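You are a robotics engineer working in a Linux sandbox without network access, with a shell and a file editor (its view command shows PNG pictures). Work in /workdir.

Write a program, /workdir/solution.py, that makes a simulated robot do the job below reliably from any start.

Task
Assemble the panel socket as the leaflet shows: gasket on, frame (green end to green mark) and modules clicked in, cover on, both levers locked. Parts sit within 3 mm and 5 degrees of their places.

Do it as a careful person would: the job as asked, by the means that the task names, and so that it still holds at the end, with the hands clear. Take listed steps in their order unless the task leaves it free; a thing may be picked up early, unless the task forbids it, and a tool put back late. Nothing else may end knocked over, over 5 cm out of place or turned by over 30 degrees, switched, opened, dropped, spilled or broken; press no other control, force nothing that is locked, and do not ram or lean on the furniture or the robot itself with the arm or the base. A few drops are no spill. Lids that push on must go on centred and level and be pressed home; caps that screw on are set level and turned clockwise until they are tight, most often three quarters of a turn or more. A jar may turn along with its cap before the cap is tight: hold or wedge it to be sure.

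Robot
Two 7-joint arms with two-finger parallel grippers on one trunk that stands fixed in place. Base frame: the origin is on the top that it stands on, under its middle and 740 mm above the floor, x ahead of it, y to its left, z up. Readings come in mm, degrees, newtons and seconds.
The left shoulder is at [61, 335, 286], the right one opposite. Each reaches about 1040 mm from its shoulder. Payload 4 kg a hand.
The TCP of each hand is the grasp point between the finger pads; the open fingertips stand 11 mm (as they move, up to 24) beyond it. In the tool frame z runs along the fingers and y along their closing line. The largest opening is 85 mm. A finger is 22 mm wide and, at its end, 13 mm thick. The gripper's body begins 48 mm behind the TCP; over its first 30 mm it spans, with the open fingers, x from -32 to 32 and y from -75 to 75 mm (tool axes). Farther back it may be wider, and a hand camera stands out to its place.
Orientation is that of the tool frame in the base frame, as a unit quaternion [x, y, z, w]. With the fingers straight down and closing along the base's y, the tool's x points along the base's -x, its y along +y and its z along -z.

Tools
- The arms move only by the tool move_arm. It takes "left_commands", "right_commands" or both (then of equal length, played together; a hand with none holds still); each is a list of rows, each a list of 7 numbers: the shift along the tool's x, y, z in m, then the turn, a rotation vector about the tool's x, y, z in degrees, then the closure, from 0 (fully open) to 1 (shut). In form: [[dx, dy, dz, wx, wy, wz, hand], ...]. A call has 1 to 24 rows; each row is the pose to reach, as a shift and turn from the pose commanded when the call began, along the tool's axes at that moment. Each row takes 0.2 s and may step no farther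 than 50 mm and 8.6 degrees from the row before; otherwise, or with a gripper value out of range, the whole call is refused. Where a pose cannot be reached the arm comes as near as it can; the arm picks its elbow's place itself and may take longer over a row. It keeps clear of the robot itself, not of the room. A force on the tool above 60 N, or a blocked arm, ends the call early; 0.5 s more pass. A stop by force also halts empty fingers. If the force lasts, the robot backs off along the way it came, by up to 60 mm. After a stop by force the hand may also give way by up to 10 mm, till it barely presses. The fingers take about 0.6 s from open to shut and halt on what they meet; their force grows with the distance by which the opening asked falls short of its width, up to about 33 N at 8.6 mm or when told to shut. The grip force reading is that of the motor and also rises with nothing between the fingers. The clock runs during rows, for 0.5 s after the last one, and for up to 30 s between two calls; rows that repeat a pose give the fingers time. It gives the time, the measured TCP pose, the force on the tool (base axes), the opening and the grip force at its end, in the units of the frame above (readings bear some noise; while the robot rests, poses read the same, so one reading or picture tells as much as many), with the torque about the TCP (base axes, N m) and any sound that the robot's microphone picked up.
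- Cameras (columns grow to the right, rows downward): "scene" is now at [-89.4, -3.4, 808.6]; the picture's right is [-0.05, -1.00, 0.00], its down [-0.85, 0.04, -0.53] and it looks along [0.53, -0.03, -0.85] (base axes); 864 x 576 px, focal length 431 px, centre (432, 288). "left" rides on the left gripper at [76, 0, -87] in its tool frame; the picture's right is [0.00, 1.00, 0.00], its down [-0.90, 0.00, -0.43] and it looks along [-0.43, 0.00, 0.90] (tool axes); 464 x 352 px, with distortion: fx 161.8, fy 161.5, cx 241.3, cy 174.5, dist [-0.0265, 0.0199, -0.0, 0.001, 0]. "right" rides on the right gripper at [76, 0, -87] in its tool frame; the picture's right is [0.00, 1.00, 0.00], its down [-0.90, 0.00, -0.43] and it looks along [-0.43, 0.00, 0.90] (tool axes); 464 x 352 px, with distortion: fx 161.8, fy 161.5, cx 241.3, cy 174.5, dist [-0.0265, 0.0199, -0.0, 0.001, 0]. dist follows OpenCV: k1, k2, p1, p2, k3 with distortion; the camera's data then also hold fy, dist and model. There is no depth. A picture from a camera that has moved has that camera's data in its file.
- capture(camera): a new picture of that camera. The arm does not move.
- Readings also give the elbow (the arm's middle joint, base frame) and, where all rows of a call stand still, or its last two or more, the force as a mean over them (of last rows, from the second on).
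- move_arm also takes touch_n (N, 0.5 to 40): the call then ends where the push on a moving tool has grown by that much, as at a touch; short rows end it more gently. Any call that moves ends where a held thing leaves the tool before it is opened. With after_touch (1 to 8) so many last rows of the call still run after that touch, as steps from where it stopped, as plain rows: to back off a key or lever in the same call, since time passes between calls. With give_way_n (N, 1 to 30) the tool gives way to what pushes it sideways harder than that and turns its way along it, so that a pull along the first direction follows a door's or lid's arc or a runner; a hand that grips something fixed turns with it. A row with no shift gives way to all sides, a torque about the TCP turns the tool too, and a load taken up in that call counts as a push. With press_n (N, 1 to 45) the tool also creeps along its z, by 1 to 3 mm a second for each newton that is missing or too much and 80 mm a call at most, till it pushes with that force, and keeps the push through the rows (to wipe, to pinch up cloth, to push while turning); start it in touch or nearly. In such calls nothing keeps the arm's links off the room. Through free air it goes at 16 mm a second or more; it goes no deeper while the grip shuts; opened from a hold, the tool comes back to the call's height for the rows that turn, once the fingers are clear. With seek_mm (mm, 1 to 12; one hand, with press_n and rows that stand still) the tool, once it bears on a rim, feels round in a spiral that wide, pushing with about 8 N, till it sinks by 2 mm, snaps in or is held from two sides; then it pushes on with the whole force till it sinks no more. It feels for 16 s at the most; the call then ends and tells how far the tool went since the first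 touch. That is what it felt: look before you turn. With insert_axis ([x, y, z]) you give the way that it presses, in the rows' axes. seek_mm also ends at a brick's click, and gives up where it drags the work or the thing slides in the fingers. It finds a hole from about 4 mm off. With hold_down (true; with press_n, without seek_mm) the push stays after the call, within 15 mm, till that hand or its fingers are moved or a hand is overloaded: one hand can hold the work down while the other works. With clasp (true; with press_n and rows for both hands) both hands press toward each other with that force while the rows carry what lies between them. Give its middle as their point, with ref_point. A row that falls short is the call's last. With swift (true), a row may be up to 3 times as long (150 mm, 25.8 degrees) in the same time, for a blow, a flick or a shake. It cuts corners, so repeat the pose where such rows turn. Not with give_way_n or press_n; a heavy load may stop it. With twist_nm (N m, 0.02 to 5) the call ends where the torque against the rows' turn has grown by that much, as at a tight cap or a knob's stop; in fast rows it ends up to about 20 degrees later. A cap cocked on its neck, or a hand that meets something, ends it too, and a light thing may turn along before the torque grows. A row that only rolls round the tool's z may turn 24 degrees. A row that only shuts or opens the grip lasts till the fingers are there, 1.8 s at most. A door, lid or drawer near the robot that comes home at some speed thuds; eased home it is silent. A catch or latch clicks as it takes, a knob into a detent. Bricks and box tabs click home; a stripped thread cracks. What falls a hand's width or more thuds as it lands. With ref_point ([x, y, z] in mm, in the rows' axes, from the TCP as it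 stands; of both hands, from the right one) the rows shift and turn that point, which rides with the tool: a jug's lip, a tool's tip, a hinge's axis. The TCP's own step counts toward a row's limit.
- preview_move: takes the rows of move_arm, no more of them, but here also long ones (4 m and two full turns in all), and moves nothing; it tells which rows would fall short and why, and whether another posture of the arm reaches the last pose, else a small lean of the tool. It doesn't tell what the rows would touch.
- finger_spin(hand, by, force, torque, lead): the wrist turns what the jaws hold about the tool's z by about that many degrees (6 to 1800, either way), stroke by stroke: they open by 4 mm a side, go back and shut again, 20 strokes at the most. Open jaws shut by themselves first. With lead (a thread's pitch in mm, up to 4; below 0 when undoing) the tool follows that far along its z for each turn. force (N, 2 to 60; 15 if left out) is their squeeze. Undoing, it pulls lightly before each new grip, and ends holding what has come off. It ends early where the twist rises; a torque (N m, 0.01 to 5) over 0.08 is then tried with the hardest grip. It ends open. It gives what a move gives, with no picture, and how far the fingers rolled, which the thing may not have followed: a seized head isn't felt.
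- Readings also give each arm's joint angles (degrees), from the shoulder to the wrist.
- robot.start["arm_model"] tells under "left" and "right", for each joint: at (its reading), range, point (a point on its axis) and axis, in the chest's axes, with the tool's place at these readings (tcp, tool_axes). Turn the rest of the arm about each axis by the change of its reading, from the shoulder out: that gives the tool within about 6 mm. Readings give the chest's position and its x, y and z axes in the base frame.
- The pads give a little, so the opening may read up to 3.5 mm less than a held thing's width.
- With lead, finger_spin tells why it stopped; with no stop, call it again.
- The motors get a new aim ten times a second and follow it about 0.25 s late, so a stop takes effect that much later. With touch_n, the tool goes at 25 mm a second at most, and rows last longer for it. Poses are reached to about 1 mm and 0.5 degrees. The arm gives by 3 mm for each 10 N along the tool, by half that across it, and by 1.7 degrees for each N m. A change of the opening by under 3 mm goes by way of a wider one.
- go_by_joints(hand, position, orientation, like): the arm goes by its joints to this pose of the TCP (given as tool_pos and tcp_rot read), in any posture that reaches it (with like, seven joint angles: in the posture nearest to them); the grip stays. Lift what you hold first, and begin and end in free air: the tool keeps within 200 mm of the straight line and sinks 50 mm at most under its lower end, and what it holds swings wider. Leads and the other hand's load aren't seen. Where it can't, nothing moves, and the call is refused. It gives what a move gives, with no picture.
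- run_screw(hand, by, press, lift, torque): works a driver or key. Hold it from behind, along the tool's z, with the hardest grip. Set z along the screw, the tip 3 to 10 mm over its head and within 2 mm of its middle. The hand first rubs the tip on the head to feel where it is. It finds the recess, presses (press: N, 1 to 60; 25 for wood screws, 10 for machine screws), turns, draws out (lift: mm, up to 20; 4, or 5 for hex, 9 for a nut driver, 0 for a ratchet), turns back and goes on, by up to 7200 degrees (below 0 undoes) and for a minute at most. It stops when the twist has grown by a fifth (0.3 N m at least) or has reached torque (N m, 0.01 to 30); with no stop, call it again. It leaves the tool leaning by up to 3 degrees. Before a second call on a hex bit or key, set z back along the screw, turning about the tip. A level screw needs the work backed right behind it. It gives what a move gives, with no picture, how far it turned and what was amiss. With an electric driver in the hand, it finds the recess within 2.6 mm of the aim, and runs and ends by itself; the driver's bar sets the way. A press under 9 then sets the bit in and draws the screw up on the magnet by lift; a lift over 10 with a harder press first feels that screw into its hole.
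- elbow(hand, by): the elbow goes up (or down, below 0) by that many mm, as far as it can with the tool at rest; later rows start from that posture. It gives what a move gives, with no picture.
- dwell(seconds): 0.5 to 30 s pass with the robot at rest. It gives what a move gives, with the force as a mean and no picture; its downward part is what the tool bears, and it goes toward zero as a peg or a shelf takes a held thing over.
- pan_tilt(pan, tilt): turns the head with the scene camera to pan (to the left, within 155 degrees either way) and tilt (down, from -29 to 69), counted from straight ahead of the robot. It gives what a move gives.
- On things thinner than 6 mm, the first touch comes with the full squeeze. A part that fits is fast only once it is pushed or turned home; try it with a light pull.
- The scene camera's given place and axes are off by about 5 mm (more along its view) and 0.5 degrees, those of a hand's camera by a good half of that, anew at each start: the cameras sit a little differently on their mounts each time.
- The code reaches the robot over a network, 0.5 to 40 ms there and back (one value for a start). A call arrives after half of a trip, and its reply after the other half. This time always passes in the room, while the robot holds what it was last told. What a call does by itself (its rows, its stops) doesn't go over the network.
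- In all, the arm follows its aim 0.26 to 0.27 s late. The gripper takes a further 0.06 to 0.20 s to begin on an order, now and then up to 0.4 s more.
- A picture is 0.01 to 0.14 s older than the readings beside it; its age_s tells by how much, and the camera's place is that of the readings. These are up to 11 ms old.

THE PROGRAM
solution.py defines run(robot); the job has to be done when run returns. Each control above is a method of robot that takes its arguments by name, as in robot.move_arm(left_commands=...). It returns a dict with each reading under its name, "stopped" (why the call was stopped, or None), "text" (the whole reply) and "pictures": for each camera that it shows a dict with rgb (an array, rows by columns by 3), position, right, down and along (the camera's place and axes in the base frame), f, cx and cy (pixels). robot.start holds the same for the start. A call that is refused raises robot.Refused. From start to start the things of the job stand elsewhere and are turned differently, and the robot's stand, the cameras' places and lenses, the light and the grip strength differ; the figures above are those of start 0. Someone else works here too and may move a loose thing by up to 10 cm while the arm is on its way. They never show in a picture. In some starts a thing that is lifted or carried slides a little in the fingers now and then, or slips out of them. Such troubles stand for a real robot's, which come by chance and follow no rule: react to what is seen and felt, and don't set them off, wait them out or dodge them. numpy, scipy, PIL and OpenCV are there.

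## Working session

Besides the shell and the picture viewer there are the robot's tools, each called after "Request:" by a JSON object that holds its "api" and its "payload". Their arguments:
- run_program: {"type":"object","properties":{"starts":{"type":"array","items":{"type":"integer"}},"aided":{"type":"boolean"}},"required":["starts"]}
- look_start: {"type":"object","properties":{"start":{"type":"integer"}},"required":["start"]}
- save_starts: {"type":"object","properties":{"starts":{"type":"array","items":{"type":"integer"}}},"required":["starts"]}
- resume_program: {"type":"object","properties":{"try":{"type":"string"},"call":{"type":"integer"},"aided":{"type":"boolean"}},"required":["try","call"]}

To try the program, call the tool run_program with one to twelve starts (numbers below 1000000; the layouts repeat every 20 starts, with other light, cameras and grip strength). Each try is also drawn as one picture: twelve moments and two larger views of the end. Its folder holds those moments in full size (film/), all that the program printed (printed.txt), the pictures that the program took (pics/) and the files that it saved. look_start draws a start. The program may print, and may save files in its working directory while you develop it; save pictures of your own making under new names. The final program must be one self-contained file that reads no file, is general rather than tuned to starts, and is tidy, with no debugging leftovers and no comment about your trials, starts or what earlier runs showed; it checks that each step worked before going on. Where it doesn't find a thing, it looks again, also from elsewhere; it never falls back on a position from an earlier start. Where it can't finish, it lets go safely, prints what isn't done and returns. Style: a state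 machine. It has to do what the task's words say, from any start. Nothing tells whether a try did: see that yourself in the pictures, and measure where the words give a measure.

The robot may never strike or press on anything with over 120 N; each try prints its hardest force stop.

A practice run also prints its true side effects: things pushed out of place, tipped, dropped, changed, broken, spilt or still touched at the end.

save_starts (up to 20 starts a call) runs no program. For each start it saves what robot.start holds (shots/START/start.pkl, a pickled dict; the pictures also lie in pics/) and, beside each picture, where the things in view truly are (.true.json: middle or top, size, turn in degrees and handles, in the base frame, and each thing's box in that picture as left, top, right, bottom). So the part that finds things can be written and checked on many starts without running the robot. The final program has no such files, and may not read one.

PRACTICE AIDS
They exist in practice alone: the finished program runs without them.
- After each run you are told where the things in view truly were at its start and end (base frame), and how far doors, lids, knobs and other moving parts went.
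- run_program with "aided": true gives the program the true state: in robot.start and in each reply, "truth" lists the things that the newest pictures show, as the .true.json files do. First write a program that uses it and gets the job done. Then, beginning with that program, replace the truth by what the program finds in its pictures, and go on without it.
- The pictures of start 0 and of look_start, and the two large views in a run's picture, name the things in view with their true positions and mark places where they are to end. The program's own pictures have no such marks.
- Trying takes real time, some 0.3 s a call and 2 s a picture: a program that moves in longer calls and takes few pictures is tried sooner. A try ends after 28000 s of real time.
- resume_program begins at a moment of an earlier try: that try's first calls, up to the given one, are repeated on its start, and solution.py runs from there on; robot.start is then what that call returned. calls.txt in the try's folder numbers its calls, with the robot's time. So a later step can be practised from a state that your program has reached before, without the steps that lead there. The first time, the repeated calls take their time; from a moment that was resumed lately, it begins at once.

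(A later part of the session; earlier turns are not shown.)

```bash
cd /workdir; cat src/f_cell.py src/g_planning.py
```

```text
# ======================================================================== the work cell

TALLEST_THING, TALLEST_PART = 275.0, 60.0


class Cell:
    """What is known of the table, and the arms' ways over it. One arm works while the other waits at its home."""

    def __init__(self, robot):
        self.arms = [Arm(robot, side) for side in ("left", "right")]
        self.things = []
        self.held = None  # a Thing whose pose is in the tool frame
        self.floor = TALLEST_THING  # below this height there may be things that aren't known yet

    def bodies(self, *without):
        return [ROBOT] + [thing.body for thing in self.things if thing not in without]

    def room(self, tool, width, bodies):
        """The narrowest gap round the hand at this pose, and round what it holds."""
        moving = [Body(gripper_solids(width), tool)]
        moving += [Body(self.held.kind.shape.solids, tool @ self.held.pose)] if self.held else []
        return min(min([mover.lowest() - self.floor] + [mover.gap(body) for body in bodies]) for mover in moving)

    def route(self, target, opening):
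        """The lowest clear way of the working arm to the target: up, across and down. None where there is none."""
        arm, bodies = self.arm, self.bodies()
        widths = [arm.width] if self.held else [arm.width, opening]
        for height in (70, 95, 120, 155, 200, 250, 300):
            up, over = (shift(0, 0, max(0, height - self.floor - self.room(pose, min(widths), []))) @ pose
                        for pose in (arm.aim, target))
            across = arm.sweep(up, over)
            upright = in_steps(arm.aim, across[:1])[:-1] + in_steps(across[-1], [target])
            if (all(self.room(pose, max(widths), bodies) > 10 for pose in across)
                    and all(self.room(pose, max(widths), bodies) > 0 for pose in upright)):
                return in_steps(arm.aim, [*across, target])
        return None

    def use(self, arm):
        if arm is not self.arm:
            self.park()
            self.arm = arm

    def park(self):
        if distance(self.arm.aim, self.arm.home) > 20 and not self.go(self.arm.home, FULL_OPENING):
            raise Trouble(f"the {self.arm.side} arm has no way to its home")

    def go(self, target, opening, then=()):
        """Takes the working arm to the target, if it can get there and on through the poses that follow."""
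        path = self.route(target, opening)
        if not path or not self.arm.can_follow(path, then):
            return False
        self.arm.travel(path, opening)
        return True

    def effort(self, arm, pose):
        """What it costs to bring an arm to a pose."""
        turning = abs(arm.winding(pose) - arm.winding(arm.aim)) / 250
        return arm.strain(pose) ** 2 + turning + (0.7 if arm is not self.arm else 0)

    def reach(self, options, opening):
        """Goes to the cheapest of the options (cost, arm, pose) that can be reached, and gives its pose or None."""
        options = sorted(((cost + self.effort(arm, pose), arm, pose) for cost, arm, pose in options
                          if arm.strain(pose) < 1), key=lambda option: option[0])
        clear = (option for option in options if self.room(option[2], opening, self.bodies()) > 8)
        for _, arm, pose in itertools.islice(clear, 10):
            self.use(arm)
            if self.go(pose, opening):
                return pose
        return None

    def look(self, target, height, sideways=(0,), headings=range(0, 360, 30), arms=None, fault=lambda eye: 0):
        """A list with a picture of a point, or an empty one. fault gives a cost for each place of the camera."""
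        options = []
        for arm in arms or self.arms:
            level_axis = np.cross(Z, unit((target - arm.shoulder) * [1, 1, 0]))
            for lean, heading, side in itertools.product(range(-36, 37, 12), headings, sideways):
                pose = (shift(target) @ turn(lean * level_axis) @ turn(heading * Z)
                        @ shift(76 - 0.17 * height, side, height - 86) @ DOWN)
                if arm.strain(pose) < 1:
                    options.append((abs(lean) / 20 + fault((pose @ arm.mount)[:3, 3]), arm, pose))
        return [] if self.reach(options, FULL_OPENING) is None else [self.arm.picture()]

    def look_round(self, thing, height=170):
        """Two pictures of a thing, from places apart where the least of it is hidden."""
        points = apply(thing.pose, corners(thing.kind.shape.solids[0]))
        others = [body for body in self.bodies(thing) if body.gap(thing.body) < 120]
        views = []

        def fault(eye):
            hidden = sum(body.hides(points, eye, -1.5).mean() for body in others)
            alike = sum(max(0, 1 - np.linalg.norm(eye - view.camera[:3, 3]) / (height / 2)) for view in views)
            return 3 * hidden + 4 * alike

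        for _ in range(2):
            views += self.look(thing.middle, height, (-height / 4, height / 4), fault=fault)
        return views

    def look_at_face(self, thing, face):
        """A picture of a thing, obliquely from the side to which one of its faces is turned."""
        points = thing.middle + 20 * face + np.array([-4 * Z, 4 * Z])
        others = self.bodies(thing)

        def fault(eye):
            hidden = sum(body.hides(points, eye, 1).mean() for body in others)
            return 4 * hidden + 12 * max(0, 0.62 - unit(eye - thing.middle) @ face)

        return self.look(thing.middle, 170, (-130, 130), fault=fault)


# ======================================================================== planning grasps

LEANS = range(-60, 61, 15)
PAD = np.array([(x, 0, -z) for x in np.arange(-10, 11, 2) for z in np.arange(0.5, 30)], float)
PAD_CELL_AREA = 2.0
RELEASE_MARGIN = 8.0
HOVER = 26.0


@dataclass(eq=False)
class Step:
    """A part's place. The heights are those of its underside over that place."""
    kind: Kind
    seat: np.ndarray
    clear: float  # where it is clear of all that is fitted before it
    entry: float  # where it meets the rim that guides it
    release: float  # where it is let go
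    depth: float  # how far the fingers reach down its sides
    top: float = 0.0  # where it is pressed home, if it is

    def seats(self):
        return [self.seat] if self.kind is FRAME_KIND else [self.seat, self.seat @ turn(180 * Z)]


def steps_for(socket, module_kinds):
    """The leaflet's steps, up to the levers."""
    modules = [Step(kind, socket @ shift(x, 0, 67), 42, 19, 12.5, 11, top=34) for kind, x in zip(module_kinds, SLOT_X)]
    return [Step(GASKET_KIND, socket @ shift(0, 0, SHOULDER_Z), 30, 13, 3, 7),
            Step(FRAME_KIND, socket @ shift(0, 0, 64), 28, 11, 0, 8, top=FRAME_HEIGHT),
            *modules,
            Step(COVER_KIND, socket @ shift(0, 0, 67), 46, 8, 0, 22, top=41)]


@dataclass
class Grasp:
    tool: np.ndarray  # in the part's frame
    width: float
    least_width: float  # what the width may come to if the part turns
    depth: float
    cost: float


@dataclass
class Pick:
    """How a grasp takes a part from where it lies."""
    opening: float
    slide: np.ndarray  # the shift that frees the part before it is lifted
    cost: float


@dataclass
class Plan:
    arm: Arm
    grasp: Grasp
    pick: Pick
    goal: np.ndarray  # the part's pose when it is let go
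    cost: float

    def way_in(self, part):
        """The tool's poses over the part and at it."""
        tool = part.pose @ self.grasp.tool
        return [tool @ shift(0, 0, -self.grasp.depth - HOVER), tool]


def grasps_on(part, depths, twisted):
    """All grasps from above on two opposite sides of a part, with enough of the pads on it.

    Twisted ones take a module askew or by two corners. It may turn as they close, so they only serve to move it.
    """
    shape = part.kind.shape
    level = np.argmax(abs(part.pose[2, :3]))
    down, height = -np.sign(part.pose[2, level]) * np.eye(3)[level], shape.span[level]
    for normal in np.delete(np.eye(3), level, axis=0):
        across, length = normal @ shape.span, abs(np.cross(normal, down)) @ shape.span
        diagonal = np.degrees(np.arctan2(length, across))
        twists = (0, -min(diagonal, 27), min(diagonal, 27)) if twisted else (0,)
        for twist, side in itertools.product(twists, (1, -1)) if across < 60 else ():
            closing = apply(turn(twist * down), side * normal)
            top = shift(shape.middle - down * height / 2)
            top[:3, :3] = np.column_stack([np.cross(closing, down), closing, down])
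            width = abs(closing) @ shape.span
            face, worth = (8, 2) if abs(twist) == diagonal else (length, 1)
            for depth, lean in itertools.product({min(depth, part.body.lowest() + height - 1.5) for depth in depths}, LEANS):
                tips = shift(0, 0, depth - 11 * abs(np.sin(np.radians(lean)))) @ turn(lean * Y)
                pad = apply(tips, PAD)
                pad = pad[(pad[:, 2] > 0) & (pad[:, 2] < height)]
                for offset in part.kind.grip_span * length * np.linspace(-1, 1, 5) if len(pad) else ():
                    sideways = offset - pad[:, 0].mean()
                    area = worth * PAD_CELL_AREA * np.sum(abs(pad[:, 0] + sideways) < face / 2)
                    cost = abs(lean) / 30 + 2.5 * abs(offset) / length + max(0, 2 - area / 80) + 2 * bool(twist)
                    if area > 70:
                        tool = top @ shift(sideways * X) @ tips @ shift(0, 0, -fingertip_reach(width))
                        yield Grasp(tool, width, min(across, length) if twist else across, depth, cost)


def tightness(gap):
    """The cost of passing this close to something."""
    return max(0, 4 - gap) / 3 + max(0, 1 - gap) * 2


def pick_with(grasp, part, bodies):
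    """The opening and the way out for a grasp, or None where the neighbours leave no room for it."""
    tool = part.pose @ grasp.tool
    closed = Body(gripper_solids(grasp.width), tool)
    gaps = [closed.gap(body) for body in bodies]
    if min(gaps) < 0 or Body(gripper_solids(grasp.least_width), tool).lowest() < 0.5:
        return None
    bodies = [ROBOT] + [body for body, gap in zip(bodies, gaps) if min(gap, part.body.gap(body)) < 45]

    def room_round(width, pose):
        hand = Body(gripper_solids(width), pose)
        return min(hand.gap(body) for body in bodies)

    def way_in(margin):
        backs = np.linspace(0, grasp.depth + HOVER, 4)
        return min(room_round(grasp.width + 2 * margin, tool @ shift(0, 0, -back)) for back in backs)

    def way_out(slide):
        for share in (0.5, 1) if slide.any() else ():
            moved = Body(part.body.solids, shift(share * slide + 2 * Z) @ part.pose)
            if any(moved.gap(body) < min(0, part.body.gap(body)) for body in bodies):
                return -np.inf
        lifts = [shift(slide + height * Z) for height in (6, 14, 24, 36, 50)]
        return min(min(room_round(grasp.width, lift @ tool),
                       *(Body(part.body.solids, lift @ part.pose).gap(body) + 1 for body in bodies)) for lift in lifts)

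    cost, margin = min((tightness(way_in(margin)) + (8 - margin) / 6, margin) for margin in (8, 5.5, 3.5))
    slides = [np.zeros(3)] + [apply(turn(yaw * Z), reach * X) for reach in (8, 16, 26) for yaw in range(0, 360, 45)]
    best = (np.inf, None)
    for slide in slides if cost < 4.5 else ():
        if np.linalg.norm(slide) / 16 < best[0]:
            best = min(best, (np.linalg.norm(slide) / 16 + tightness(way_out(slide)), slide), key=lambda way: way[0])
    return Pick(grasp.width + 2 * margin, best[1], cost + best[0]) if best[0] < 6 else None


def plans_for(part, cell, grasps, goals_of):
    """The best ways to bring a part to one of the goals (cost, pose) that goals_of gives for a grasp."""
    bodies = cell.bodies(part)
    options = [(grasp.cost + cell.effort(arm, part.pose @ grasp.tool), grasp, arm)
               for grasp in grasps for arm in cell.arms if arm.strain(part.pose @ grasp.tool) < 1]
    plans = []
    for cost, grasp, arm in sorted(options, key=lambda option: option[0]):
        if sum(plan.cost < cost + 0.3 for plan in plans) >= 6:
            break
        pick = pick_with(grasp, part, bodies)
        goals = sorted(((extra + arm.strain(goal @ grasp.tool) ** 2, goal) for extra, goal in (goals_of(grasp) if pick else ())
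                        if arm.strain(shift(0, 0, 40) @ goal @ grasp.tool) < 1), key=lambda goal: goal[0])
        for extra, goal in goals[:12]:
            if all(cell.room(goal @ grasp.tool, grasp.width + margin, bodies) > 0.5 for margin in (0, RELEASE_MARGIN)):
                plans.append(Plan(arm, grasp, pick, goal, cost + extra + pick.cost))
                break
    return sorted(plans, key=lambda plan: plan.cost)


def fitting_plans(part, step, cell):
    """The ways to bring an upright part straight to its place."""
    goals = [(0, shift(0, 0, step.release) @ seat) for seat in step.seats()]
    grasps = grasps_on(part, (step.depth, step.depth + 4), twisted=False) if part.pose[2, 2] > 0.7 else []
    return plans_for(part, cell, grasps, lambda grasp: goals)


def free_spots(part, cell, socket):
    """Spots of bare table on the leaflet's side of the socket, as (cost, place)."""
    bodies, reach = cell.bodies(part), part.kind.shape.size
    spots = []
    for x, y in itertools.product(range(-300, 301, 25), range(0, 226, 25)):
        place = socket.pose @ shift(x, y, 0)
        room = min(Body(np.array([box(reach, reach, (0, 120))]), place).gap(body) for body in bodies)
        ease = min(arm.strain(shift(0, 0, 50) @ place @ turn(yaw * Z) @ DOWN) for arm in cell.arms for yaw in (0, 120, 240))
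        spots.append((max(0, 60 - room) / 15 + np.hypot(x, y) / 400 + 2 * ease ** 2, place[:3, 3]))
    best = []
    for cost, place in sorted(spots, key=lambda spot: spot[0]):
        if all(np.linalg.norm(place - other) > 70 for _, other in best):
            best.append((cost, place))
    return best[:3]


def standings(part, tool, spots):
    """Poses (cost, pose) at which a part, held by a tool with this pose in its frame, can be set down.

    It may be turned a quarter turn about the closing line, the more upright the better.
    """
    shape, goals = part.kind.shape, []
    closing = tool[:3, 1]
    for quarter in (0, -90, 90) if part.kind.is_module and abs(closing).max() > 0.99 else (0,):
        pose = levelled(shape, part.pose @ turn(quarter * closing))
        pose = shift(-apply(pose, shape.middle) * [1, 1, 0]) @ pose
        if (pose @ tool)[2, 2] < -0.45:
            goals += [(cost + 4 * (1 - pose[2, 2]), flat(*place, yaw) @ pose)
                      for cost, place in spots for yaw in range(0, 360, 45)]
    return goals


def moving_plans(part, cell, socket):
    """The ways to bring a part to a free spot."""
    spots = free_spots(part, cell, socket)
    depths = (7,) if part.kind is GASKET_KIND else (10, 15, 22, 30)
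    grasps = grasps_on(part, depths, twisted=part.kind.is_module)
    return plans_for(part, cell, grasps, lambda grasp: standings(part, grasp.tool, spots))
```

```bash
cd /workdir; cat src/h_assembly.py
```

```text
# ======================================================================== the state machine

LIKELY, SURE = 0.3, 0.36  # ratings from afar and from near by
SPOTTED = 0.045
MOST_TROUBLES, MOST_MOVES, MOST_SEARCHES = 20, 20, 4
IN_HAND = np.array([2, 0.7, 0.5, 0.7, 2, 0.7])


class State(Enum):
    UNFOLD = auto()     # both arms out of the head camera's way
    LOCATE = auto()     # find the socket and the leaflet
    CALIBRATE = auto()  # fit the hand cameras' mounts on the socket, and read its marks
    SURVEY = auto()     # find all else that is on the table
    CHOOSE = auto()     # take up the next step
    SEARCH = auto()     # look anew for a missing part
    LOOK = auto()       # measure the part from near by
    APPROACH = auto()   # plan a grasp and go to it
    GRASP = auto()
    INSERT = auto()
    PRESS = auto()
    CHECK = auto()
    SET_DOWN = auto()   # put the part on a free spot, to take it again
    LOCK = auto()
    RECOVER = auto()
    FINISH = auto()


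class Assembly:
    """Each state is the method of its name, which gives the next state or raises Trouble."""

    def __init__(self, robot):
        self.robot = robot
        self.cell = Cell(robot)
        self.socket = None
        self.steps = None  # those that are left
        self.open_levers = {"lever at the green end": 0, "lever at the plain end": 180}
        self.part = self.plan = None
        self.views = []  # the latest pictures of the part
        self.after_grasp = self.after_trouble = State.UNFOLD
        self.troubles = self.moves = self.searches = 0

    @property
    def arm(self):
        return self.cell.arm

    @property
    def step(self):
        return self.steps[0]

    def run(self):
        state = State.UNFOLD
        while state:
            try:
                state = getattr(self, state.name.lower())()
            except (Trouble, self.robot.Refused) as trouble:
                print(f"{state.name.lower()}: {trouble}")
                self.troubles += 1
                self.after_trouble = state if state.value < State.CHOOSE.value else State.CHOOSE
                state = State.RECOVER if self.troubles < MOST_TROUBLES + 4 else None
        undone = ["all parts"] if self.steps is None else [step.kind.name for step in self.steps]
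        undone += self.open_levers
        print("Not done: " + ", ".join(undone) if undone else "The socket is assembled.")

    # -------------------------------------------------------------------- getting to know the table

    def unfold(self):
        for arm in self.cell.arms:
            arm.travel([at_height(arm.aim, max(arm.home[2, 3], arm.aim[2, 3]))], FULL_OPENING)
        for arm in sorted(self.cell.arms, key=lambda arm: -arm.sign * arm.pose[1, 3]):
            arm.unfold()
        return State.LOCATE

    def locate(self):
        cell = self.cell
        for pan in (0, 45, -45):
            self.robot.pan_tilt(pan=pan, tilt=55)
            self.arm.rest()
            scene = View(self.robot.capture(camera="scene")["pictures"]["scene"])
            for place in blobs(SOCKET_KIND, np.eye(4), [scene], [], 400 * X, 500, 3):
                views = cell.look(place, 410, (-70,)) + cell.look(place, 410, (70,))
                for socket in find(SOCKET_KIND, views, [], place, 130):
                    if fit_shape(SOCKET, socket.pose, views, LEVEL).support > 0.35:
                        leaflet = find_leaflet([scene, *views], socket)
                        if leaflet.rating < 0.2:
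                            raise Trouble("the leaflet isn't found")
                        self.socket, cell.things, cell.floor = socket, [socket, leaflet], TALLEST_PART
                        return State.CALIBRATE
        raise Trouble("the socket isn't found")

    def calibrate(self):
        socket, views = self.socket, []
        for arm in sorted(self.cell.arms, key=lambda arm: arm is not self.arm):
            headings = sorted(yaw_of(socket.pose) + np.arange(0, 360, 90),
                              key=lambda heading: abs(arm.winding(flat(*socket.middle, heading) @ DOWN)))
            for choice, side in ((1, -55), (0, -45), (0, 45), (2, 55)):
                views += self.cell.look(socket.pose[:3, 3] + 50 * Z, 150, (side,), [headings[choice]], [arm])
            fits = []
            for yaw in (0, 180):
                arm.mount = NOMINAL_MOUNT
                fit = fit_shape(SOCKET, socket.pose @ turn(yaw * Z), views, LEVEL, reaches=(6, 4, 3, 2, 2, 1.5), calibrate=arm)
                fits.append((fit, arm.mount))
            fit, arm.mount = max(fits, key=lambda pair: pair[0].support)
            socket.pose = fit.pose
            if fit.support < 0.55:
                raise Trouble(f"the {arm.side} camera doesn't show the socket well")
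        kinds = [marked_kind(socket, x, views) for x in SLOT_X]
        if None in kinds:
            raise Trouble("the colour marks can't be read")
        self.steps = steps_for(socket.pose, kinds)
        return State.SURVEY

    def overview(self):
        """Pictures of the whole table round the socket; after each trouble they are taken from other places."""
        aside = apply(turn(137 * self.troubles * Z), 70 * X) if self.troubles else 0
        places = [apply(self.socket.pose, (x, y, 0)) + aside for x in (-280, 0, 280) for y in (-30, 170)]
        headings = yaw_of(self.socket.pose) + np.array([-90, 90])
        return [view for place in sorted(places, key=lambda place: -self.arm.sign * place[1])
                for view in self.cell.look(place, 290, headings=headings)]

    def find_anywhere(self, kind, views, count):
        return find(kind, views, self.cell.bodies(), apply(self.socket.pose, 60 * Y), 480, count)

    def survey(self):
        cell, views = self.cell, self.overview()
        socket, leaflet = cell.things[:2]
        cell.things = [socket, best_of([leaflet, refine(LEAFLET_KIND, leaflet.pose, views, [])])]
        wanted = [BOARD_KIND, STAND_KIND] + [step.kind for step in self.steps]
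        for kind in (BOARD_KIND, STAND_KIND, FRAME_KIND, COVER_KIND, GASKET_KIND, *MODULE_KINDS):
            count = wanted.count(kind)
            found = self.find_anywhere(kind, views, 4 * count)[:count]
            cell.things += [thing for thing in found if thing.rating > (LIKELY if kind.floors else LIKELY / 2)]
        cell.floor = 0
        return State.CHOOSE

    # -------------------------------------------------------------------- finding a part

    def loose_parts(self):
        return [thing for thing in self.cell.things if thing.kind.floors and not thing.fitted]

    def choose(self):
        if not self.steps:
            return State.LOCK if self.open_levers else State.FINISH
        parts = [part for part in self.loose_parts() if part.kind is self.step.kind]
        if not parts:
            return State.SEARCH if self.searches < MOST_SEARCHES else State.FINISH
        self.part = best_of(parts)
        return State.LOOK

    def search(self):
        kind = self.step.kind
        self.searches += 1
        for candidate in self.find_anywhere(kind, self.overview(), 10)[:3]:
            if candidate.rating > LIKELY / 3:
                found = find(kind, self.cell.look_round(candidate), self.cell.bodies(), candidate.middle, 40, 3, [candidate.pose])
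                if found and found[0].rating > SURE:
                    self.cell.things.append(found[0])
                    self.searches = 0
                    return State.CHOOSE
        raise Trouble(f"the {kind.name} isn't found")

    def look(self):
        cell, part = self.cell, self.part
        others, was = cell.bodies(part), part.middle
        self.views = cell.look_round(part)
        found = find(part.kind, self.views, others, was, 25, 3, [part.pose])
        if not found or found[0].rating < SURE:
            self.views += cell.look(was, 290)
            found = find(part.kind, self.views, others, was, 150, 6, [part.pose])
        if not found or found[0].rating < SURE:
            cell.things.remove(part)
            raise Trouble(f"the {part.kind.name} is no longer where it was")
        part.pose, part.rating = found[0].pose, found[0].rating
        if np.linalg.norm(part.middle - was) > 40:
            return State.LOOK
        self.follow_neighbours()
        if part.kind is FRAME_KIND:
            self.find_green_end(part)
        elif part.kind.is_module:
            self.find_top(part)
        return State.APPROACH

    def follow_neighbours(self):
        """Notes where the other loose parts in the latest pictures are now."""
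        for thing in self.loose_parts():
            others = self.cell.bodies(thing)
            views = [view for view in self.views if view.shows(apply(thing.pose, thing.kind.shape.swatch), others).mean() > 0.7]
            if thing is not self.part and len(views) > 1:
                if fit_thing(thing.kind, thing.pose, views, others, FREE / 20).rating < LIKELY / 2:
                    found = find(thing.kind, self.views, others, thing.middle, 130, 4, [thing.pose])
                    if found and found[0].rating > SURE:
                        thing.pose = found[0].pose

    def find_green_end(self, frame):
        """Turns the frame's pose so that its green end is at +x."""
        others = self.cell.bodies(frame)
        ways = [frame.pose, frame.pose @ turn(180 * Z)]
        for way in [None, *ways]:
            self.views += [] if way is None else self.cell.look_at_face(frame, way[:3, 0])
            greens = [green_at(pose, self.views, others) for pose in ways]
            if max(greens) > 0.04 + 2 * min(greens):
                frame.pose = ways[np.argmax(greens)]
                return
        raise Trouble("the frame's green end doesn't show")

    def find_top(self, module):
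        """Turns the module's pose so that its top is the face with the holes."""
        others = self.cell.bodies(module)
        ways = [module.pose @ turn_about(MODULE.middle, quarter * X) for quarter in range(0, 360, 90)]
        ways = sorted((shift(0, 0, module.body.lowest() - Body(MODULE.solids, way).lowest()) @ way for way in ways),
                      key=lambda way: -way[2, 2])
        spots = []
        for way in ways:
            if way[2, 2] > -0.7 and holes_on(Thing(module.kind, way), self.views, others) is None:
                self.views += self.cell.look_at_face(module, way[:3, 2])
            spots.append(holes_on(Thing(module.kind, way), self.views, others))
            if way[2, 2] > 0.7 and (spots[-1] or 0) > SPOTTED:
                break
        way = ways[np.argmax([1.3 * SPOTTED if value is None else value for value in spots])]
        module.pose = fit_thing(module.kind, way, self.views, others, LEVEL).pose

    # -------------------------------------------------------------------- taking it

    def approach(self):
        cell, part = self.cell, self.part
        if part.kind is self.step.kind and self.take_up(fitting_plans(part, self.step, cell)):
            self.after_grasp = State.INSERT
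            return State.GRASP
        self.moves += 1
        if self.moves < MOST_MOVES and self.take_up(moving_plans(part, cell, self.socket)):
            self.after_grasp = State.SET_DOWN
            return State.GRASP
        neighbours = [thing for thing in self.loose_parts() if thing is not part and thing.body.gap(part.body) < 60]
        if self.moves < MOST_MOVES and neighbours and part.kind is self.step.kind:
            self.part = min(neighbours, key=lambda thing: thing.body.gap(part.body))
            return State.LOOK
        raise Trouble(f"there is no way to take the {part.kind.name}")

    def take_up(self, plans):
        """Brings a hand over the part for the first of the plans that its arm can follow to the end."""
        for self.plan in plans[:8]:
            over, tool = self.plan.way_in(self.part)
            goal = self.plan.goal @ self.plan.grasp.tool
            across = self.plan.arm.sweep(shift(0, 0, 80) @ tool, shift(0, 0, 50) @ goal)
            self.cell.use(self.plan.arm)
            if self.cell.go(over, self.plan.pick.opening, [tool, *across[::len(across) // 5 + 1], across[-1], goal]):
                return True
        return False

    def grasp(self):
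        cell, arm, part, plan = self.cell, self.arm, self.part, self.plan
        view, others = arm.picture(), cell.bodies(part)
        if view.shows(apply(part.pose, part.kind.shape.swatch), others).mean() > 0.3:
            fit = fit_shape(part.kind.shape, part.pose, [view], LEVEL, others)
            if fit.support < 0.3 or np.linalg.norm(Thing(part.kind, fit.pose).middle - part.middle) > 3.5:
                raise Trouble(f"the {part.kind.name} isn't under the hand")
            leans = angle_between(part.pose, levelled(part.kind.shape, part.pose)) > 1
            part.pose = fit_shape(part.kind.shape, fit.pose, [view, *self.views], FREE / 8 if leans else LEVEL, others).pose
        tool = plan.way_in(part)[-1]
        arm.move(tool, step=5, touch_n=10)
        if distance(arm.pose, tool) > 3:
            raise Trouble("the fingers met something beside the part")
        arm.settle(tool, 0.9)
        miss = (inverse(arm.pose) @ tool)[:3, 3] * [1, 0, 1]
        arm.move(opening=0)
        if not self.holds():
            raise Trouble(f"the fingers didn't close on the {part.kind.name}")
        cell.things.remove(part)
        cell.held = Thing(part.kind, shift(miss) @ inverse(plan.grasp.tool))
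        freed = shift(plan.pick.slide + 2 * Z) @ arm.aim
        if not arm.move(shift(2 * Z) @ arm.aim, freed, shift(50 * Z) @ freed, step=10, touch_n=20):
            raise Trouble(f"the {part.kind.name} didn't come free")
        self.inspect()
        return self.after_grasp

    def holds(self):
        return self.plan.grasp.least_width - 5 < self.arm.width < self.plan.grasp.width + 2.5

    def inspect(self):
        """Measures how the part sits in the fingers, where it may have slid."""
        view, held = self.arm.picture(), self.cell.held
        if not self.holds():
            raise Trouble(f"the {held.kind.name} has left the fingers")
        tips = fingertip_reach(self.arm.width) * Z

        def fit_from(slide, sag, tilt):
            pose = view.tool @ shift(slide, 0, sag) @ turn_about(tips, tilt * Y) @ held.pose
            return fit_shape(held.kind.shape, pose, [view], IN_HAND, axes=view.tool[:3, :3])

        fit = fit_from(0, 0, 0)
        if fit.support < 0.5:
            slid = max(itertools.starmap(fit_from, itertools.product((0, -4, 4), (0, 3, 6), (0, -8, 8))),
                       key=lambda fit: fit.support)
            fit = slid if slid.support > fit.support + 0.2 else fit
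        if fit.support > 0.35:
            held.pose = inverse(view.tool) @ fit.pose

    # -------------------------------------------------------------------- putting it

    def tool_for(self, pose, height=0.0):
        """The tool's pose that brings the held part this high over a pose."""
        return shift(0, 0, height) @ pose @ inverse(self.cell.held.pose)

    def height_over(self, pose):
        return (self.arm.pose @ self.cell.held.pose)[2, 3] - pose[2, 3]

    def carry(self, pose, height):
        if not self.cell.go(self.tool_for(pose, height), 0):
            raise Trouble(f"there is no way on with the {self.cell.held.kind.name}")

    def let_go(self):
        """Opens the fingers a little and draws them back; the part stays where it is."""
        cell, arm = self.cell, self.arm
        self.part = Thing(cell.held.kind, arm.pose @ cell.held.pose)
        arm.move(opening=self.plan.grasp.width + RELEASE_MARGIN)
        cell.things.append(self.part)
        cell.held = None
        arm.move(arm.aim @ shift(0, 0, -self.plan.grasp.depth - 20), step=10)

    def lower(self, seat, height):
        """Lowers the held part to that height over its seat, or till it bears on something."""
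        for _ in range(4):
            rest = self.height_over(seat) - height
            if rest < 0.8 or self.arm.force[2] > 6:
                return
            if not self.arm.move(shift(0, 0, -max(rest, 1.5)) @ self.arm.aim, step=1.5, hold=2, touch_n=10):
                return

    def insert(self):
        arm, step = self.arm, self.step
        seat = shift(0, 0, -step.release) @ self.plan.goal
        self.carry(seat, step.clear)
        arm.heard_snap = False
        for _ in range(2):
            self.inspect()
            if arm.move(self.tool_for(seat, step.clear), self.tool_for(seat, step.entry + 3), step=5, touch_n=10):
                arm.settle(self.tool_for(seat, step.entry + 2.5))
                self.lower(seat, step.release)
            if self.height_over(seat) > step.release + 2.5:
                arm.seek(12)
            if self.holds() and self.height_over(seat) < step.release + 2.5:
                self.let_go()
                return State.PRESS if step.top else State.CHECK
            arm.move(shift(0, 0, step.clear - self.height_over(seat)) @ arm.aim, step=10)
        raise Trouble(f"the {step.kind.name} doesn't go in")

    def press(self):
        """With shut fingers. A part that stands higher than it would in its guide is not pushed."""
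        cell, step = self.cell, self.step
        clicked = self.arm.heard_snap
        level = step.seat[2, 3] + step.top + fingertip_reach(0)
        over = cell.reach([(0, arm, at_height(step.seat, level + step.entry + 9) @ turn(yaw * Z) @ DOWN)
                           for arm in cell.arms for yaw in range(0, 360, 90)], 0)
        if over is None:
            raise Trouble(f"the {step.kind.name} can't be reached to be pressed")
        arm = self.arm
        arm.heard_snap, home = clicked, False
        arm.settle(over, 1)
        if arm.move(shift(0, 0, level + step.entry - 6 - arm.pose[2, 3]) @ arm.aim, step=2.5, hold=2, touch_n=4):
            for depth in (6, 10, 13):
                arm.move(at_height(arm.aim, level - depth), step=2.5, hold=2, touch_n=25)
                home = arm.pose[2, 3] < level + 1.5 and arm.force[2] > 5
                if arm.force[2] > 25 or home and (arm.heard_snap or step.kind is COVER_KIND):
                    break
        arm.move(at_height(arm.aim, over[2, 3]))
        if not home:
            raise Trouble(f"the {step.kind.name} doesn't go home")
        return self.done(step.seat) if step.kind.is_module and arm.heard_snap else State.CHECK

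    def check(self):
        part, step = self.part, self.step
        part.pose = min(step.seats(), key=lambda seat: angle_between(seat, part.pose))
        views, others = self.cell.look_round(part, 150), self.cell.bodies(part)
        fit = fit_shape(part.kind.shape, part.pose, views, FREE / 8, [body for body in others if body.gap(part.body) > -1])
        if fit.support < 0.35 or distance(fit.pose, part.pose) > 2.5 or angle_between(fit.pose, part.pose) > 4:
            raise Trouble(f"the {part.kind.name} doesn't sit in its place")
        return self.done(part.pose)

    def done(self, seat):
        self.part.pose, self.part.fitted = seat, True
        self.steps.pop(0)
        return State.CHOOSE

    def set_down(self):
        arm, goal = self.arm, self.plan.goal
        self.carry(goal, 25)
        self.inspect()
        arm.move(self.tool_for(goal, 25), self.tool_for(goal, 5), step=5, touch_n=10)
        arm.move(shift(0, 0, -12) @ arm.aim, step=1, touch_n=4)
        self.let_go()
        return State.LOOK if self.part.kind is self.step.kind else State.CHOOSE

    # -------------------------------------------------------------------- the levers

    def lock(self):
        """Takes a lever's bar by its ends and swings it up to its stop."""
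        cell = self.cell
        name, yaw = next(iter(self.open_levers.items()))
        end = self.socket.pose @ turn(yaw * Z)
        grips = [apply(end @ shift(5, 0, fingertip_reach(LEVER_WIDTH) - 7) @ turn_about(LEVER_PIVOT, -angle * Y), OPEN_BAR)
                 for angle in np.linspace(0, LEVER_SWING + 3, 10)]
        over = cell.reach([(0, arm, flat(*grips[0] + 85 * Z, yaw_of(end) + half) @ DOWN)
                           for arm in cell.arms for half in (0, 180)], 80)
        if over is None:
            raise Trouble(f"the {name} can't be reached")
        arm = self.arm
        arc = [shift(grip - over[:3, 3]) @ over for grip in grips]
        if not arm.move(arc[0], step=5, hold=1, touch_n=10):
            raise Trouble(f"the fingers met something beside the {name}")
        arm.move(opening=0)
        if abs(arm.width - LEVER_WIDTH) < 4:
            arm.move(*arc[1:], step=2.5, hold=2, touch_n=35)
        arm.move(opening=76)
        arm.move(at_height(arm.aim, over[2, 3]))
        views = cell.look(apply(end, (55, 0, 80)), 160, fault=lambda eye: abs(apply(inverse(end), eye)[0] - 55) / 8)
        if not views or lever_reach(end, views[0]) > LOCKED_BAR[0] + BAR_RADIUS + 2:
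            raise Trouble(f"the {name} isn't locked")
        del self.open_levers[name]
        return State.CHOOSE

    # -------------------------------------------------------------------- trouble, and the end

    def recover(self):
        """Frees the hand. A part that is still held is set down; one that has fallen is looked for below."""
        cell, arm = self.cell, self.arm
        arm.rest()
        arm.aim = arm.pose
        if cell.held and not self.holds():
            below = (arm.pose @ cell.held.pose)[:3, 3] * [1, 1, 0]
            cell.things.append(Thing(cell.held.kind, shift(below), rating=0.0))
            cell.held = None
        if cell.held:
            if self.after_grasp is State.INSERT and self.find_spot():
                self.after_grasp = State.SET_DOWN
                return State.SET_DOWN
            arm.move(shift(0, 0, -self.height_over(np.eye(4)) - 40) @ arm.aim, step=3, touch_n=5)
            self.let_go()
        elif arm.opening == 0:
            arm.move(opening=min(arm.width + RELEASE_MARGIN, FULL_OPENING))
        arm.move(at_height(arm.aim, max(arm.aim[2, 3], 160)), step=15)
        return self.after_trouble if self.troubles < MOST_TROUBLES else State.FINISH

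    def find_spot(self):
        """Changes the plan so that the held part goes to a free spot. Tells whether there is one."""
        cell, arm = self.cell, self.arm
        part = Thing(cell.held.kind, arm.pose @ cell.held.pose)
        goals = standings(part, inverse(cell.held.pose), free_spots(part, cell, self.socket))
        for _, goal in sorted(goals, key=lambda goal: goal[0] + cell.effort(arm, self.tool_for(goal[1]))):
            if arm.strain(self.tool_for(goal)) < 1 and cell.room(self.tool_for(goal, 5), arm.width, cell.bodies()) > 3:
                self.plan.goal = goal
                return True
        return False

    def finish(self):
        self.cell.park()


def run(robot):
    Assembly(robot).run()
```

```bash
cd /workdir; for f in dev/hook.py dev/lg.py dev/ed.py dev/res.py dev/p1.py dev/build.sh dev/truth.py; do echo "## $f"; cat $f; done; ls dev runs; du -sh runs; df -h /workdir | tail -1
```

```text
## dev/hook.py


# ---- development hooks
import pickle, time, traceback
np.set_printoptions(suppress=True, precision=1, linewidth=200)
LOG = []
class Dev:
    sups = []; job = None; truth = []; t = 0; calls = 0; last = None
def say(*a): print(f'[{Dev.calls} {Dev.t:.0f}s]', *a)
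def fmt(T): return f"{T[:3,3].round(1)} r{rotvec_between(np.eye(4),T).round(1)}"
def rel(T): return inverse(Dev.job.socket.pose) @ T
def snapshot(job):
    c = job.cell
    kinds = [SOCKET_KIND, LEAFLET_KIND, BOARD_KIND, STAND_KIND, FRAME_KIND, COVER_KIND, GASKET_KIND, *MODULE_KINDS]
    return dict(things=[(kinds.index(t.kind), t.pose.tolist(), t.rating, t.fitted) for t in c.things], floor=c.floor,
                arm=c.arms.index(c.arm), arms=[(a.aim.tolist(), a.mount.tolist(), a.opening) for a in c.arms],
                left=len(job.steps or []), levers=dict(job.open_levers), calls=Dev.calls,
                part=c.things.index(job.part) if job.part in c.things else None,
                held=c.held and (kinds.index(c.held.kind), c.held.pose.tolist()))
def restore(job, d):
    c = job.cell
    kinds = [SOCKET_KIND, LEAFLET_KIND, BOARD_KIND, STAND_KIND, FRAME_KIND, COVER_KIND, GASKET_KIND, *MODULE_KINDS]
    c.things = [Thing(kinds[k], np.array(p), r, f) for k, p, r, f in d['things']]; c.floor = d['floor']; c.arm = c.arms[d['arm']]
    for a, (aim, mount, opening) in zip(c.arms, d['arms']): a.aim, a.mount, a.opening = np.array(aim), np.array(mount), opening
    job.socket = c.things[0]; K = {k.colour[0]: k for k in MODULE_KINDS}
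    job.steps = steps_for(job.socket.pose, [K[x] for x in 'owbwpy'])[9 - d['left']:]; job.open_levers = d['levers']; Dev.calls = d['calls']
class Spy:
    def __init__(s, robot): s.r = robot; s.start = robot.start; s.Refused = robot.Refused
    def __getattr__(s, k):
        f = getattr(s.r, k)
        def call(**kw):
            Dev.calls += 1
            r = f(**kw); Dev.t = r.get('t', Dev.t); Dev.last = r
            if k == 'capture': Dev.truth = r.get('truth', [])
            if k == 'preview_move' and any('fall short' in x for x in r): say('   preview:', r['text'][:260].replace('\n', ' '))
            if r.get('stopped') or r.get('heard'): say('   ', k, r.get('heard') or '', (r.get('stopped') or '').split('): ')[-1][:60])
            return r
        return call
def true_of(thing, pose=None):
    m = apply(thing.pose if pose is None else pose, thing.kind.shape.middle); w = thing.kind.name.split()[0]
    c = [t for t in Dev.truth if w in t['name'] and (w != 'socket')]
    if not c: return ''
    t = min(c, key=lambda t: np.linalg.norm(m - t['centre']))
    return f"err{(m - t['centre']).round(1)} tilt{t.get('tilt')}"
def wrap(cls, name, after=None, before=None):
    f = getattr(cls, name)
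    def g(self, *a, **k):
        x = before(self, *a, **k) if before else None
        r = f(self, *a, **k)
        if after: after(self, r, x, *a, **k)
        return r
    setattr(cls, name, g)
def keepview(self, r, x, picture, arm=None):
    LOG.append(dict(tag=Dev.state, calls=Dev.calls, rgb=self.rgb.astype(np.uint8), f=self.focal, c=self.centre, lens=self.lens, tool=getattr(self, 'tool', None),
                    mount=arm and arm.mount, side=arm and arm.side, width=arm and arm.width, placed=getattr(self, 'placed', None), truth=Dev.truth, snap=snapshot(Dev.job)))
wrap(View, '__init__', keepview)
SNAPS = []
def enter(name):
    def before(self):
        Dev.state = name
        if name == 'choose': SNAPS.append(snapshot(self)); say('CHOOSE', self.steps[0].kind.name if self.steps else '', f'cpu{time.process_time():.0f}')
    return before
def report(name):
    def after(self, r, x):
        p = self.part
        if name == 'locate': say('located', fmt(self.socket.pose), [round(t.rating, 2) for t in self.cell.things])
        if name == 'calibrate': say('socket', fmt(self.socket.pose), [fmt(inverse(NOMINAL_MOUNT) @ a.mount) for a in self.cell.arms], ''.join(s.kind.name[0] for s in self.steps))
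        if name == 'survey': say('survey', ' '.join(f'{t.kind.name[:3]}{t.rating:.2f}{rel(shift(t.middle))[:2,3].round().astype(int)}' for t in self.cell.things))
        if name == 'look': say('  look', p.kind.name, f'{p.rating:.2f}', rel(shift(p.middle))[:3, 3].round(), f'tilt{tilt_of(p.pose):.0f}', true_of(p), len(self.views))
        if name == 'approach' and r is State.GRASP:
            q = self.plan; say('  plan', q.arm.side, self.after_grasp.name, f'cost{q.cost:.1f} g{q.grasp.cost:.1f} p{q.pick.cost:.1f} w{q.grasp.width} open{q.pick.opening} d{q.grasp.depth:.1f} lean{180-tilt_of(p.pose@q.grasp.tool):.0f} slide{q.pick.slide}')
        if name == 'press': say('  pressed', r.name, self.arm.heard_snap)
        if name in ('check', 'lock', 'search', 'set_down', 'recover'): say('  ', name, '->', r.name, true_of(p) if name == 'check' else [t.get('now') for t in Dev.truth if 'lever' in t['name']] if name == 'lock' else '')
    return after
for st in State: wrap(Assembly, st.name.lower(), report(st.name.lower()), enter(st.name.lower()))
wrap(Assembly, 'inspect', lambda s, r, x: say('    in hand', fmt(shift(-apply(x, s.cell.held.kind.shape.middle)) @ s.cell.held.pose @ shift(s.cell.held.kind.shape.middle) @ inverse(shift(-x[:3, 3]) @ x)), f'w{s.arm.width} sup{Dev.sups[0]:.2f}/{max(Dev.sups):.2f}', true_of(s.cell.held, s.arm.pose @ s.cell.held.pose)), lambda s: (Dev.sups.clear(), s.cell.held.pose.copy())[1])
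def moved(self, r, x, *a, **k):
    j = Dev.job
    if Dev.state == 'lock' and k.get('touch_n') == 35: say('    arc', self.width, self.force)
    if Dev.state == 'insert' and (k.get('step') == 1.5 or 'seek_mm' in k): say('    seek to' if 'seek_mm' in k else '    down to', f'{j.height_over(j.step.seat):.1f}', self.force, (inverse(j.step.seat) @ self.pose @ j.cell.held.pose)[:2, 3])
    if Dev.state == 'press' and k.get('touch_n'): say('    press', f'{self.pose[2,3]-j.step.seat[2,3]-j.step.top-fingertip_reach(0):.1f}', self.force)
wrap(Arm, 'move', moved)
_fit = fit_shape
def fit_shape(*a, **k):
    f = _fit(*a, **k)
    if 'axes' in k: Dev.sups.append(f.support)
    elif Dev.state in ('check', 'calibrate') or Dev.state == 'grasp' and len(a[2]) == 1 or Dev.state == 'locate' and len(a) == 4: say('    fit', Dev.state, f'{f.support:.2f}', fmt(inverse(a[1]) @ f.pose))
    return f
_lr = lever_reach
def lever_reach(end, view):
    r = _lr(end, view); say('    lever reach', r, apply(inverse(end), view.camera[:3, 3]), [t.get('now') for t in Dev.truth if 'lever' in t['name']]); return r
_holes = holes_on
def holes_on(m, v, o):
    r = _holes(m, v, o)
    if m.pose[2, 2] < .7 or not r or r < .07: say('    holes', m.pose[:3, 2].round(1), r and round(r, 3))
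    return r
RESUME = None
def run(robot):
    job = Dev.job = Assembly(Spy(robot)); Dev.state = ''
    if RESUME:
        restore(job, RESUME); job.unfold = lambda: State.CHOOSE
    try: job.run()
    except Exception: traceback.print_exc(); print(traceback.format_exc())
    print('\n' * 1500)
    say('troubles', job.troubles, 'moves', job.moves, f'cpu{time.process_time():.0f}')
    pickle.dump(LOG, open('log.pkl', 'wb')); pickle.dump(SNAPS, open('snaps.pkl', 'wb'))
## dev/lg.py
import sys; sys.path.insert(0,'/workdir/dev')
from t3 import *
KINDS=[s.SOCKET_KIND,s.LEAFLET_KIND,s.BOARD_KIND,s.STAND_KIND,s.FRAME_KIND,s.COVER_KIND,s.GASKET_KIND,*s.MODULE_KINDS]
def logs(run):
    L=load(run); last={l['side']:l['mount'] for l in L}
    for l in L: l['view']=mkview(l,last[l['side']] if l['tag'] in('calibrate','locate') else None)
    return L
def things(l): return [s.Thing(KINDS[k],np.array(p),r,f) for k,p,r,f in l['snap']['things']]
def held(l):
    h=l['snap']['held']; return h and s.Thing(KINDS[h[0]],l['tool']@np.array(h[1]))
def at(L,a,b=None): return [l for l in L if a<=l['calls']<=(b or a)]
def crop(v,p,r):
    c=v.project(np.array(p,float)).astype(int); H,W=v.rgb.shape[:2]; c=np.clip(c,r,[W-r,H-r]); return (c[0]-r,c[1]-r,c[0]+r,c[1]+r)
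def fmt(T): return f"{T[:3,3].round(1)} r{s.rotvec_between(np.eye(4),T).round(1)}"
import types
def cell_from(l,st):
    start=pickle.load(open(f'/workdir/shots/{st%20}/start.pkl','rb')); c=s.Cell(types.SimpleNamespace(start=start)); d=l['snap']
    c.things=things(l); c.floor=d['floor']; c.arm=c.arms[d['arm']]
    for a,(aim,mount,op) in zip(c.arms,d['arms']): a.aim,a.mount,a.opening,a.width=np.array(aim),np.array(mount),op,op; a.pose=a.aim
    return c
## dev/ed.py
def sub(p,a,b,new):
    t=open(p).read(); i=t.index(a); j=t.index(b,i); open(p,'w').write(t[:i]+new+t[j:])
def rep(p,a,b):
    t=open(p).read(); assert t.count(a)==1,(a,t.count(a)); open(p,'w').write(t.replace(a,b))
B,C,D,A,F,G,H,K=['/workdir/src/'+x for x in('b_shapes.py','c_vision.py','d_finding.py','e_arm.py','f_cell.py','g_planning.py','h_assembly.py')]+['/workdir/dev/hook.py']
## dev/res.py
import sys,pickle,glob
S=pickle.load(open(glob.glob(f'/workdir/runs/{sys.argv[1]}*/snaps.pkl')[0],'rb'))
d=[x for x in S if x['calls']==int(sys.argv[2])][0]
import numpy as np
def clean(o):
    if isinstance(o,dict): return {k:clean(v) for k,v in o.items()}
    if isinstance(o,(list,tuple)): return [clean(v) for v in o]
    if isinstance(o,np.generic): return o.item()
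    return o
open('/workdir/dev/resume.py','w').write('RESUME = '+repr(clean(d))+'\n')
## dev/p1.py
import sys,time,types; sys.path.insert(0,'dev')
from t3 import *
def cell_of(st):
    start=pickle.load(open(f'/workdir/shots/{st}/start.pkl','rb')); robot=types.SimpleNamespace(start=start)
    c=s.Cell(robot); c.floor=0
    for a in c.arms: a.aim=a.home
    x,y,a=TR.socket(st); S=s.flat(x,y,0,a); T=TR.things(st)
    c.things=[s.Thing(s.SOCKET_KIND,S),s.Thing(s.LEAFLET_KIND,leaflet(T))]
    for t in T:
        k=kind_of(t['name'])
        if not k: continue
        pose=s.flat(*t['centre'],t['yaw'])@s.shift(-k.shape.middle)
        if t['tilt']>45: pose=s.flat(*t['centre'][:2],0,t['yaw'])@k.rests[1]
        elif t['tilt']:
            opts=[s.flat(*t['centre'],t['yaw'])@s.turn(s.apply(s.turn(d*s.Z),t['tilt']*s.X))@s.shift(-k.shape.middle) for d in range(0,360,10)]
            fixed=[th.body for th in c.things[:1]]+[s.Body(kind_of(u['name']).shape.solids,s.flat(*u['centre'][:2],0,u['yaw'])) for u in T if u['name'] in('module stand','ribbed parts board')]
            pose=max(opts,key=lambda p:min([s.Body(k.shape.solids,p).lowest()]+[s.Body(k.shape.solids,p).gap(b) for b in fixed]))
        c.things.append(s.Thing(k,pose))
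    return c,S
if __name__=='__main__':
  for st in map(int,sys.argv[1].split(',')):
    c,S=cell_of(st); K={k.colour[0]:k for k in s.MODULE_KINDS}; out=[]; t0=time.time()
    for step in s.steps_for(S,[K[x] for x in 'owbwpy']):
        part=[t for t in c.things if t.kind is step.kind and not t.fitted][0]
        P=s.fitting_plans(part,step,c); tag=''
        if not P: P=s.moving_plans(part,c,c.things[0]); tag='MOVE'
        if P:
            q=P[0]; ln=180-s.tilt_of(part.pose@q.grasp.tool)
            if tag or q.cost>2.6: out.append(f'{step.kind.name[:3]}:{tag} {q.arm.side[0]} c{q.cost:.1f} g{q.grasp.cost:.1f} p{q.pick.cost:.1f} w{q.grasp.width:.0f} l{ln:.0f} s{np.linalg.norm(q.pick.slide):.0f}'+(f' up{q.goal[2,2]:.0f}' if tag else ''))
        else: out.append(step.kind.name[:3]+':NONE')
        part.pose=step.seat; part.fitted=True
    print(st,f'{time.time()-t0:.0f}s',' | '.join(out),flush=True)
## dev/build.sh
#!/bin/bash
cd /workdir; cat src/*.py "$@" > solution.py; python3 -m py_compile solution.py
## dev/truth.py
import json,pickle,numpy as np
def things(s):
    seen={}
    for c in ['scene','left','right']:
        for t in json.load(open(f'/workdir/shots/{s%20}/pics/000_{c}.true.json'))['things']:
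            seen.setdefault((t['name'],tuple(t['centre'])),t)
    return list(seen.values())
def socket(s):
    T={t['name']:t for t in things(s)}
    l,r=T.get('left locking lever'),T.get('right locking lever')
    if l and r:
        a,b=np.array(l['pivot']),np.array(r['pivot']); c=(a+b)/2; d=b-a
        return c[0],c[1],round(np.degrees(np.arctan2(d[1],d[0]))/45)*45
    t=l or r; ax=np.array(t['axis']); d=np.cross(ax,[0,0,1]); c=np.array(t['pivot'])-40*d
    if l: d=-d
    return c[0],c[1],round(np.degrees(np.arctan2(d[1],d[0]))/45)*45
if __name__=='__main__':
    for s in range(20):
        x,y,a=socket(s); R=np.array([[np.cos(np.radians(a)),-np.sin(np.radians(a))],[np.sin(np.radians(a)),np.cos(np.radians(a))]])
        out=[]
        for t in things(s):
            if 'lever' in t['name']: continue
            n=t['name'].split(); n=n[0][:3] if n[-1]=='module' else n[-1][:4]
            p=(np.array(t['centre'][:2])-[x,y])@R
            out.append(f"{n}({p[0]:.0f},{p[1]:.0f}"+(f",y{t['yaw']-a:.0f}" if n in('leaf','boar','stan') else '')+(f",t{t['tilt']}" if t['tilt'] else '')+")")
        print(s,(round(x),round(y),a),' '.join(out))
dev:
ba.py
both.sh
build.sh
c1.py
dbg.py
e1.py
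e2.py
e3.py
e4.py
ed.py
hook.py
lg.py
lib0.py
m2.py
meas.py
off.py
ov.py
ov0.png
ov1.png
ov2.png
ov3.png
ov4.png
p1.py
res.py
resume.py
sheet.py
show.py
t1.py
t10.py
t2.py
t3.py
t4.py
t5.py
t6.py
t7.py
t8.py
t9.py
tab.py
table.py
truth.py
u1.py
u2.py
u3.py
u4.py
u5.py
u6.py
u7.py
u8.py
v.png
v2.png
v3.png
x1.py
x2.py
x3.py
x4.py
x5.py

runs:
002_start1
003_start0
004_start0
005_start0
006_start0
007_start1
008_start1
009_start1
010_start1
011_start1
012_start1
013_start1
014_start0
014_start3
015_start0
015_start3
016_start10
016_start13
016_start14
016_start15
016_start16
016_start2
016_start4
016_start5
016_start7
016_start8
017_start1
018_start1
019_start1
020_start1
021_start0
021_start10
021_start13
021_start14
021_start15
021_start18
021_start19
021_start2
021_start3
021_start4
021_start8
021_start9
1.4G	runs
/dev/vda        252G  2.9G   79G   4% /
```

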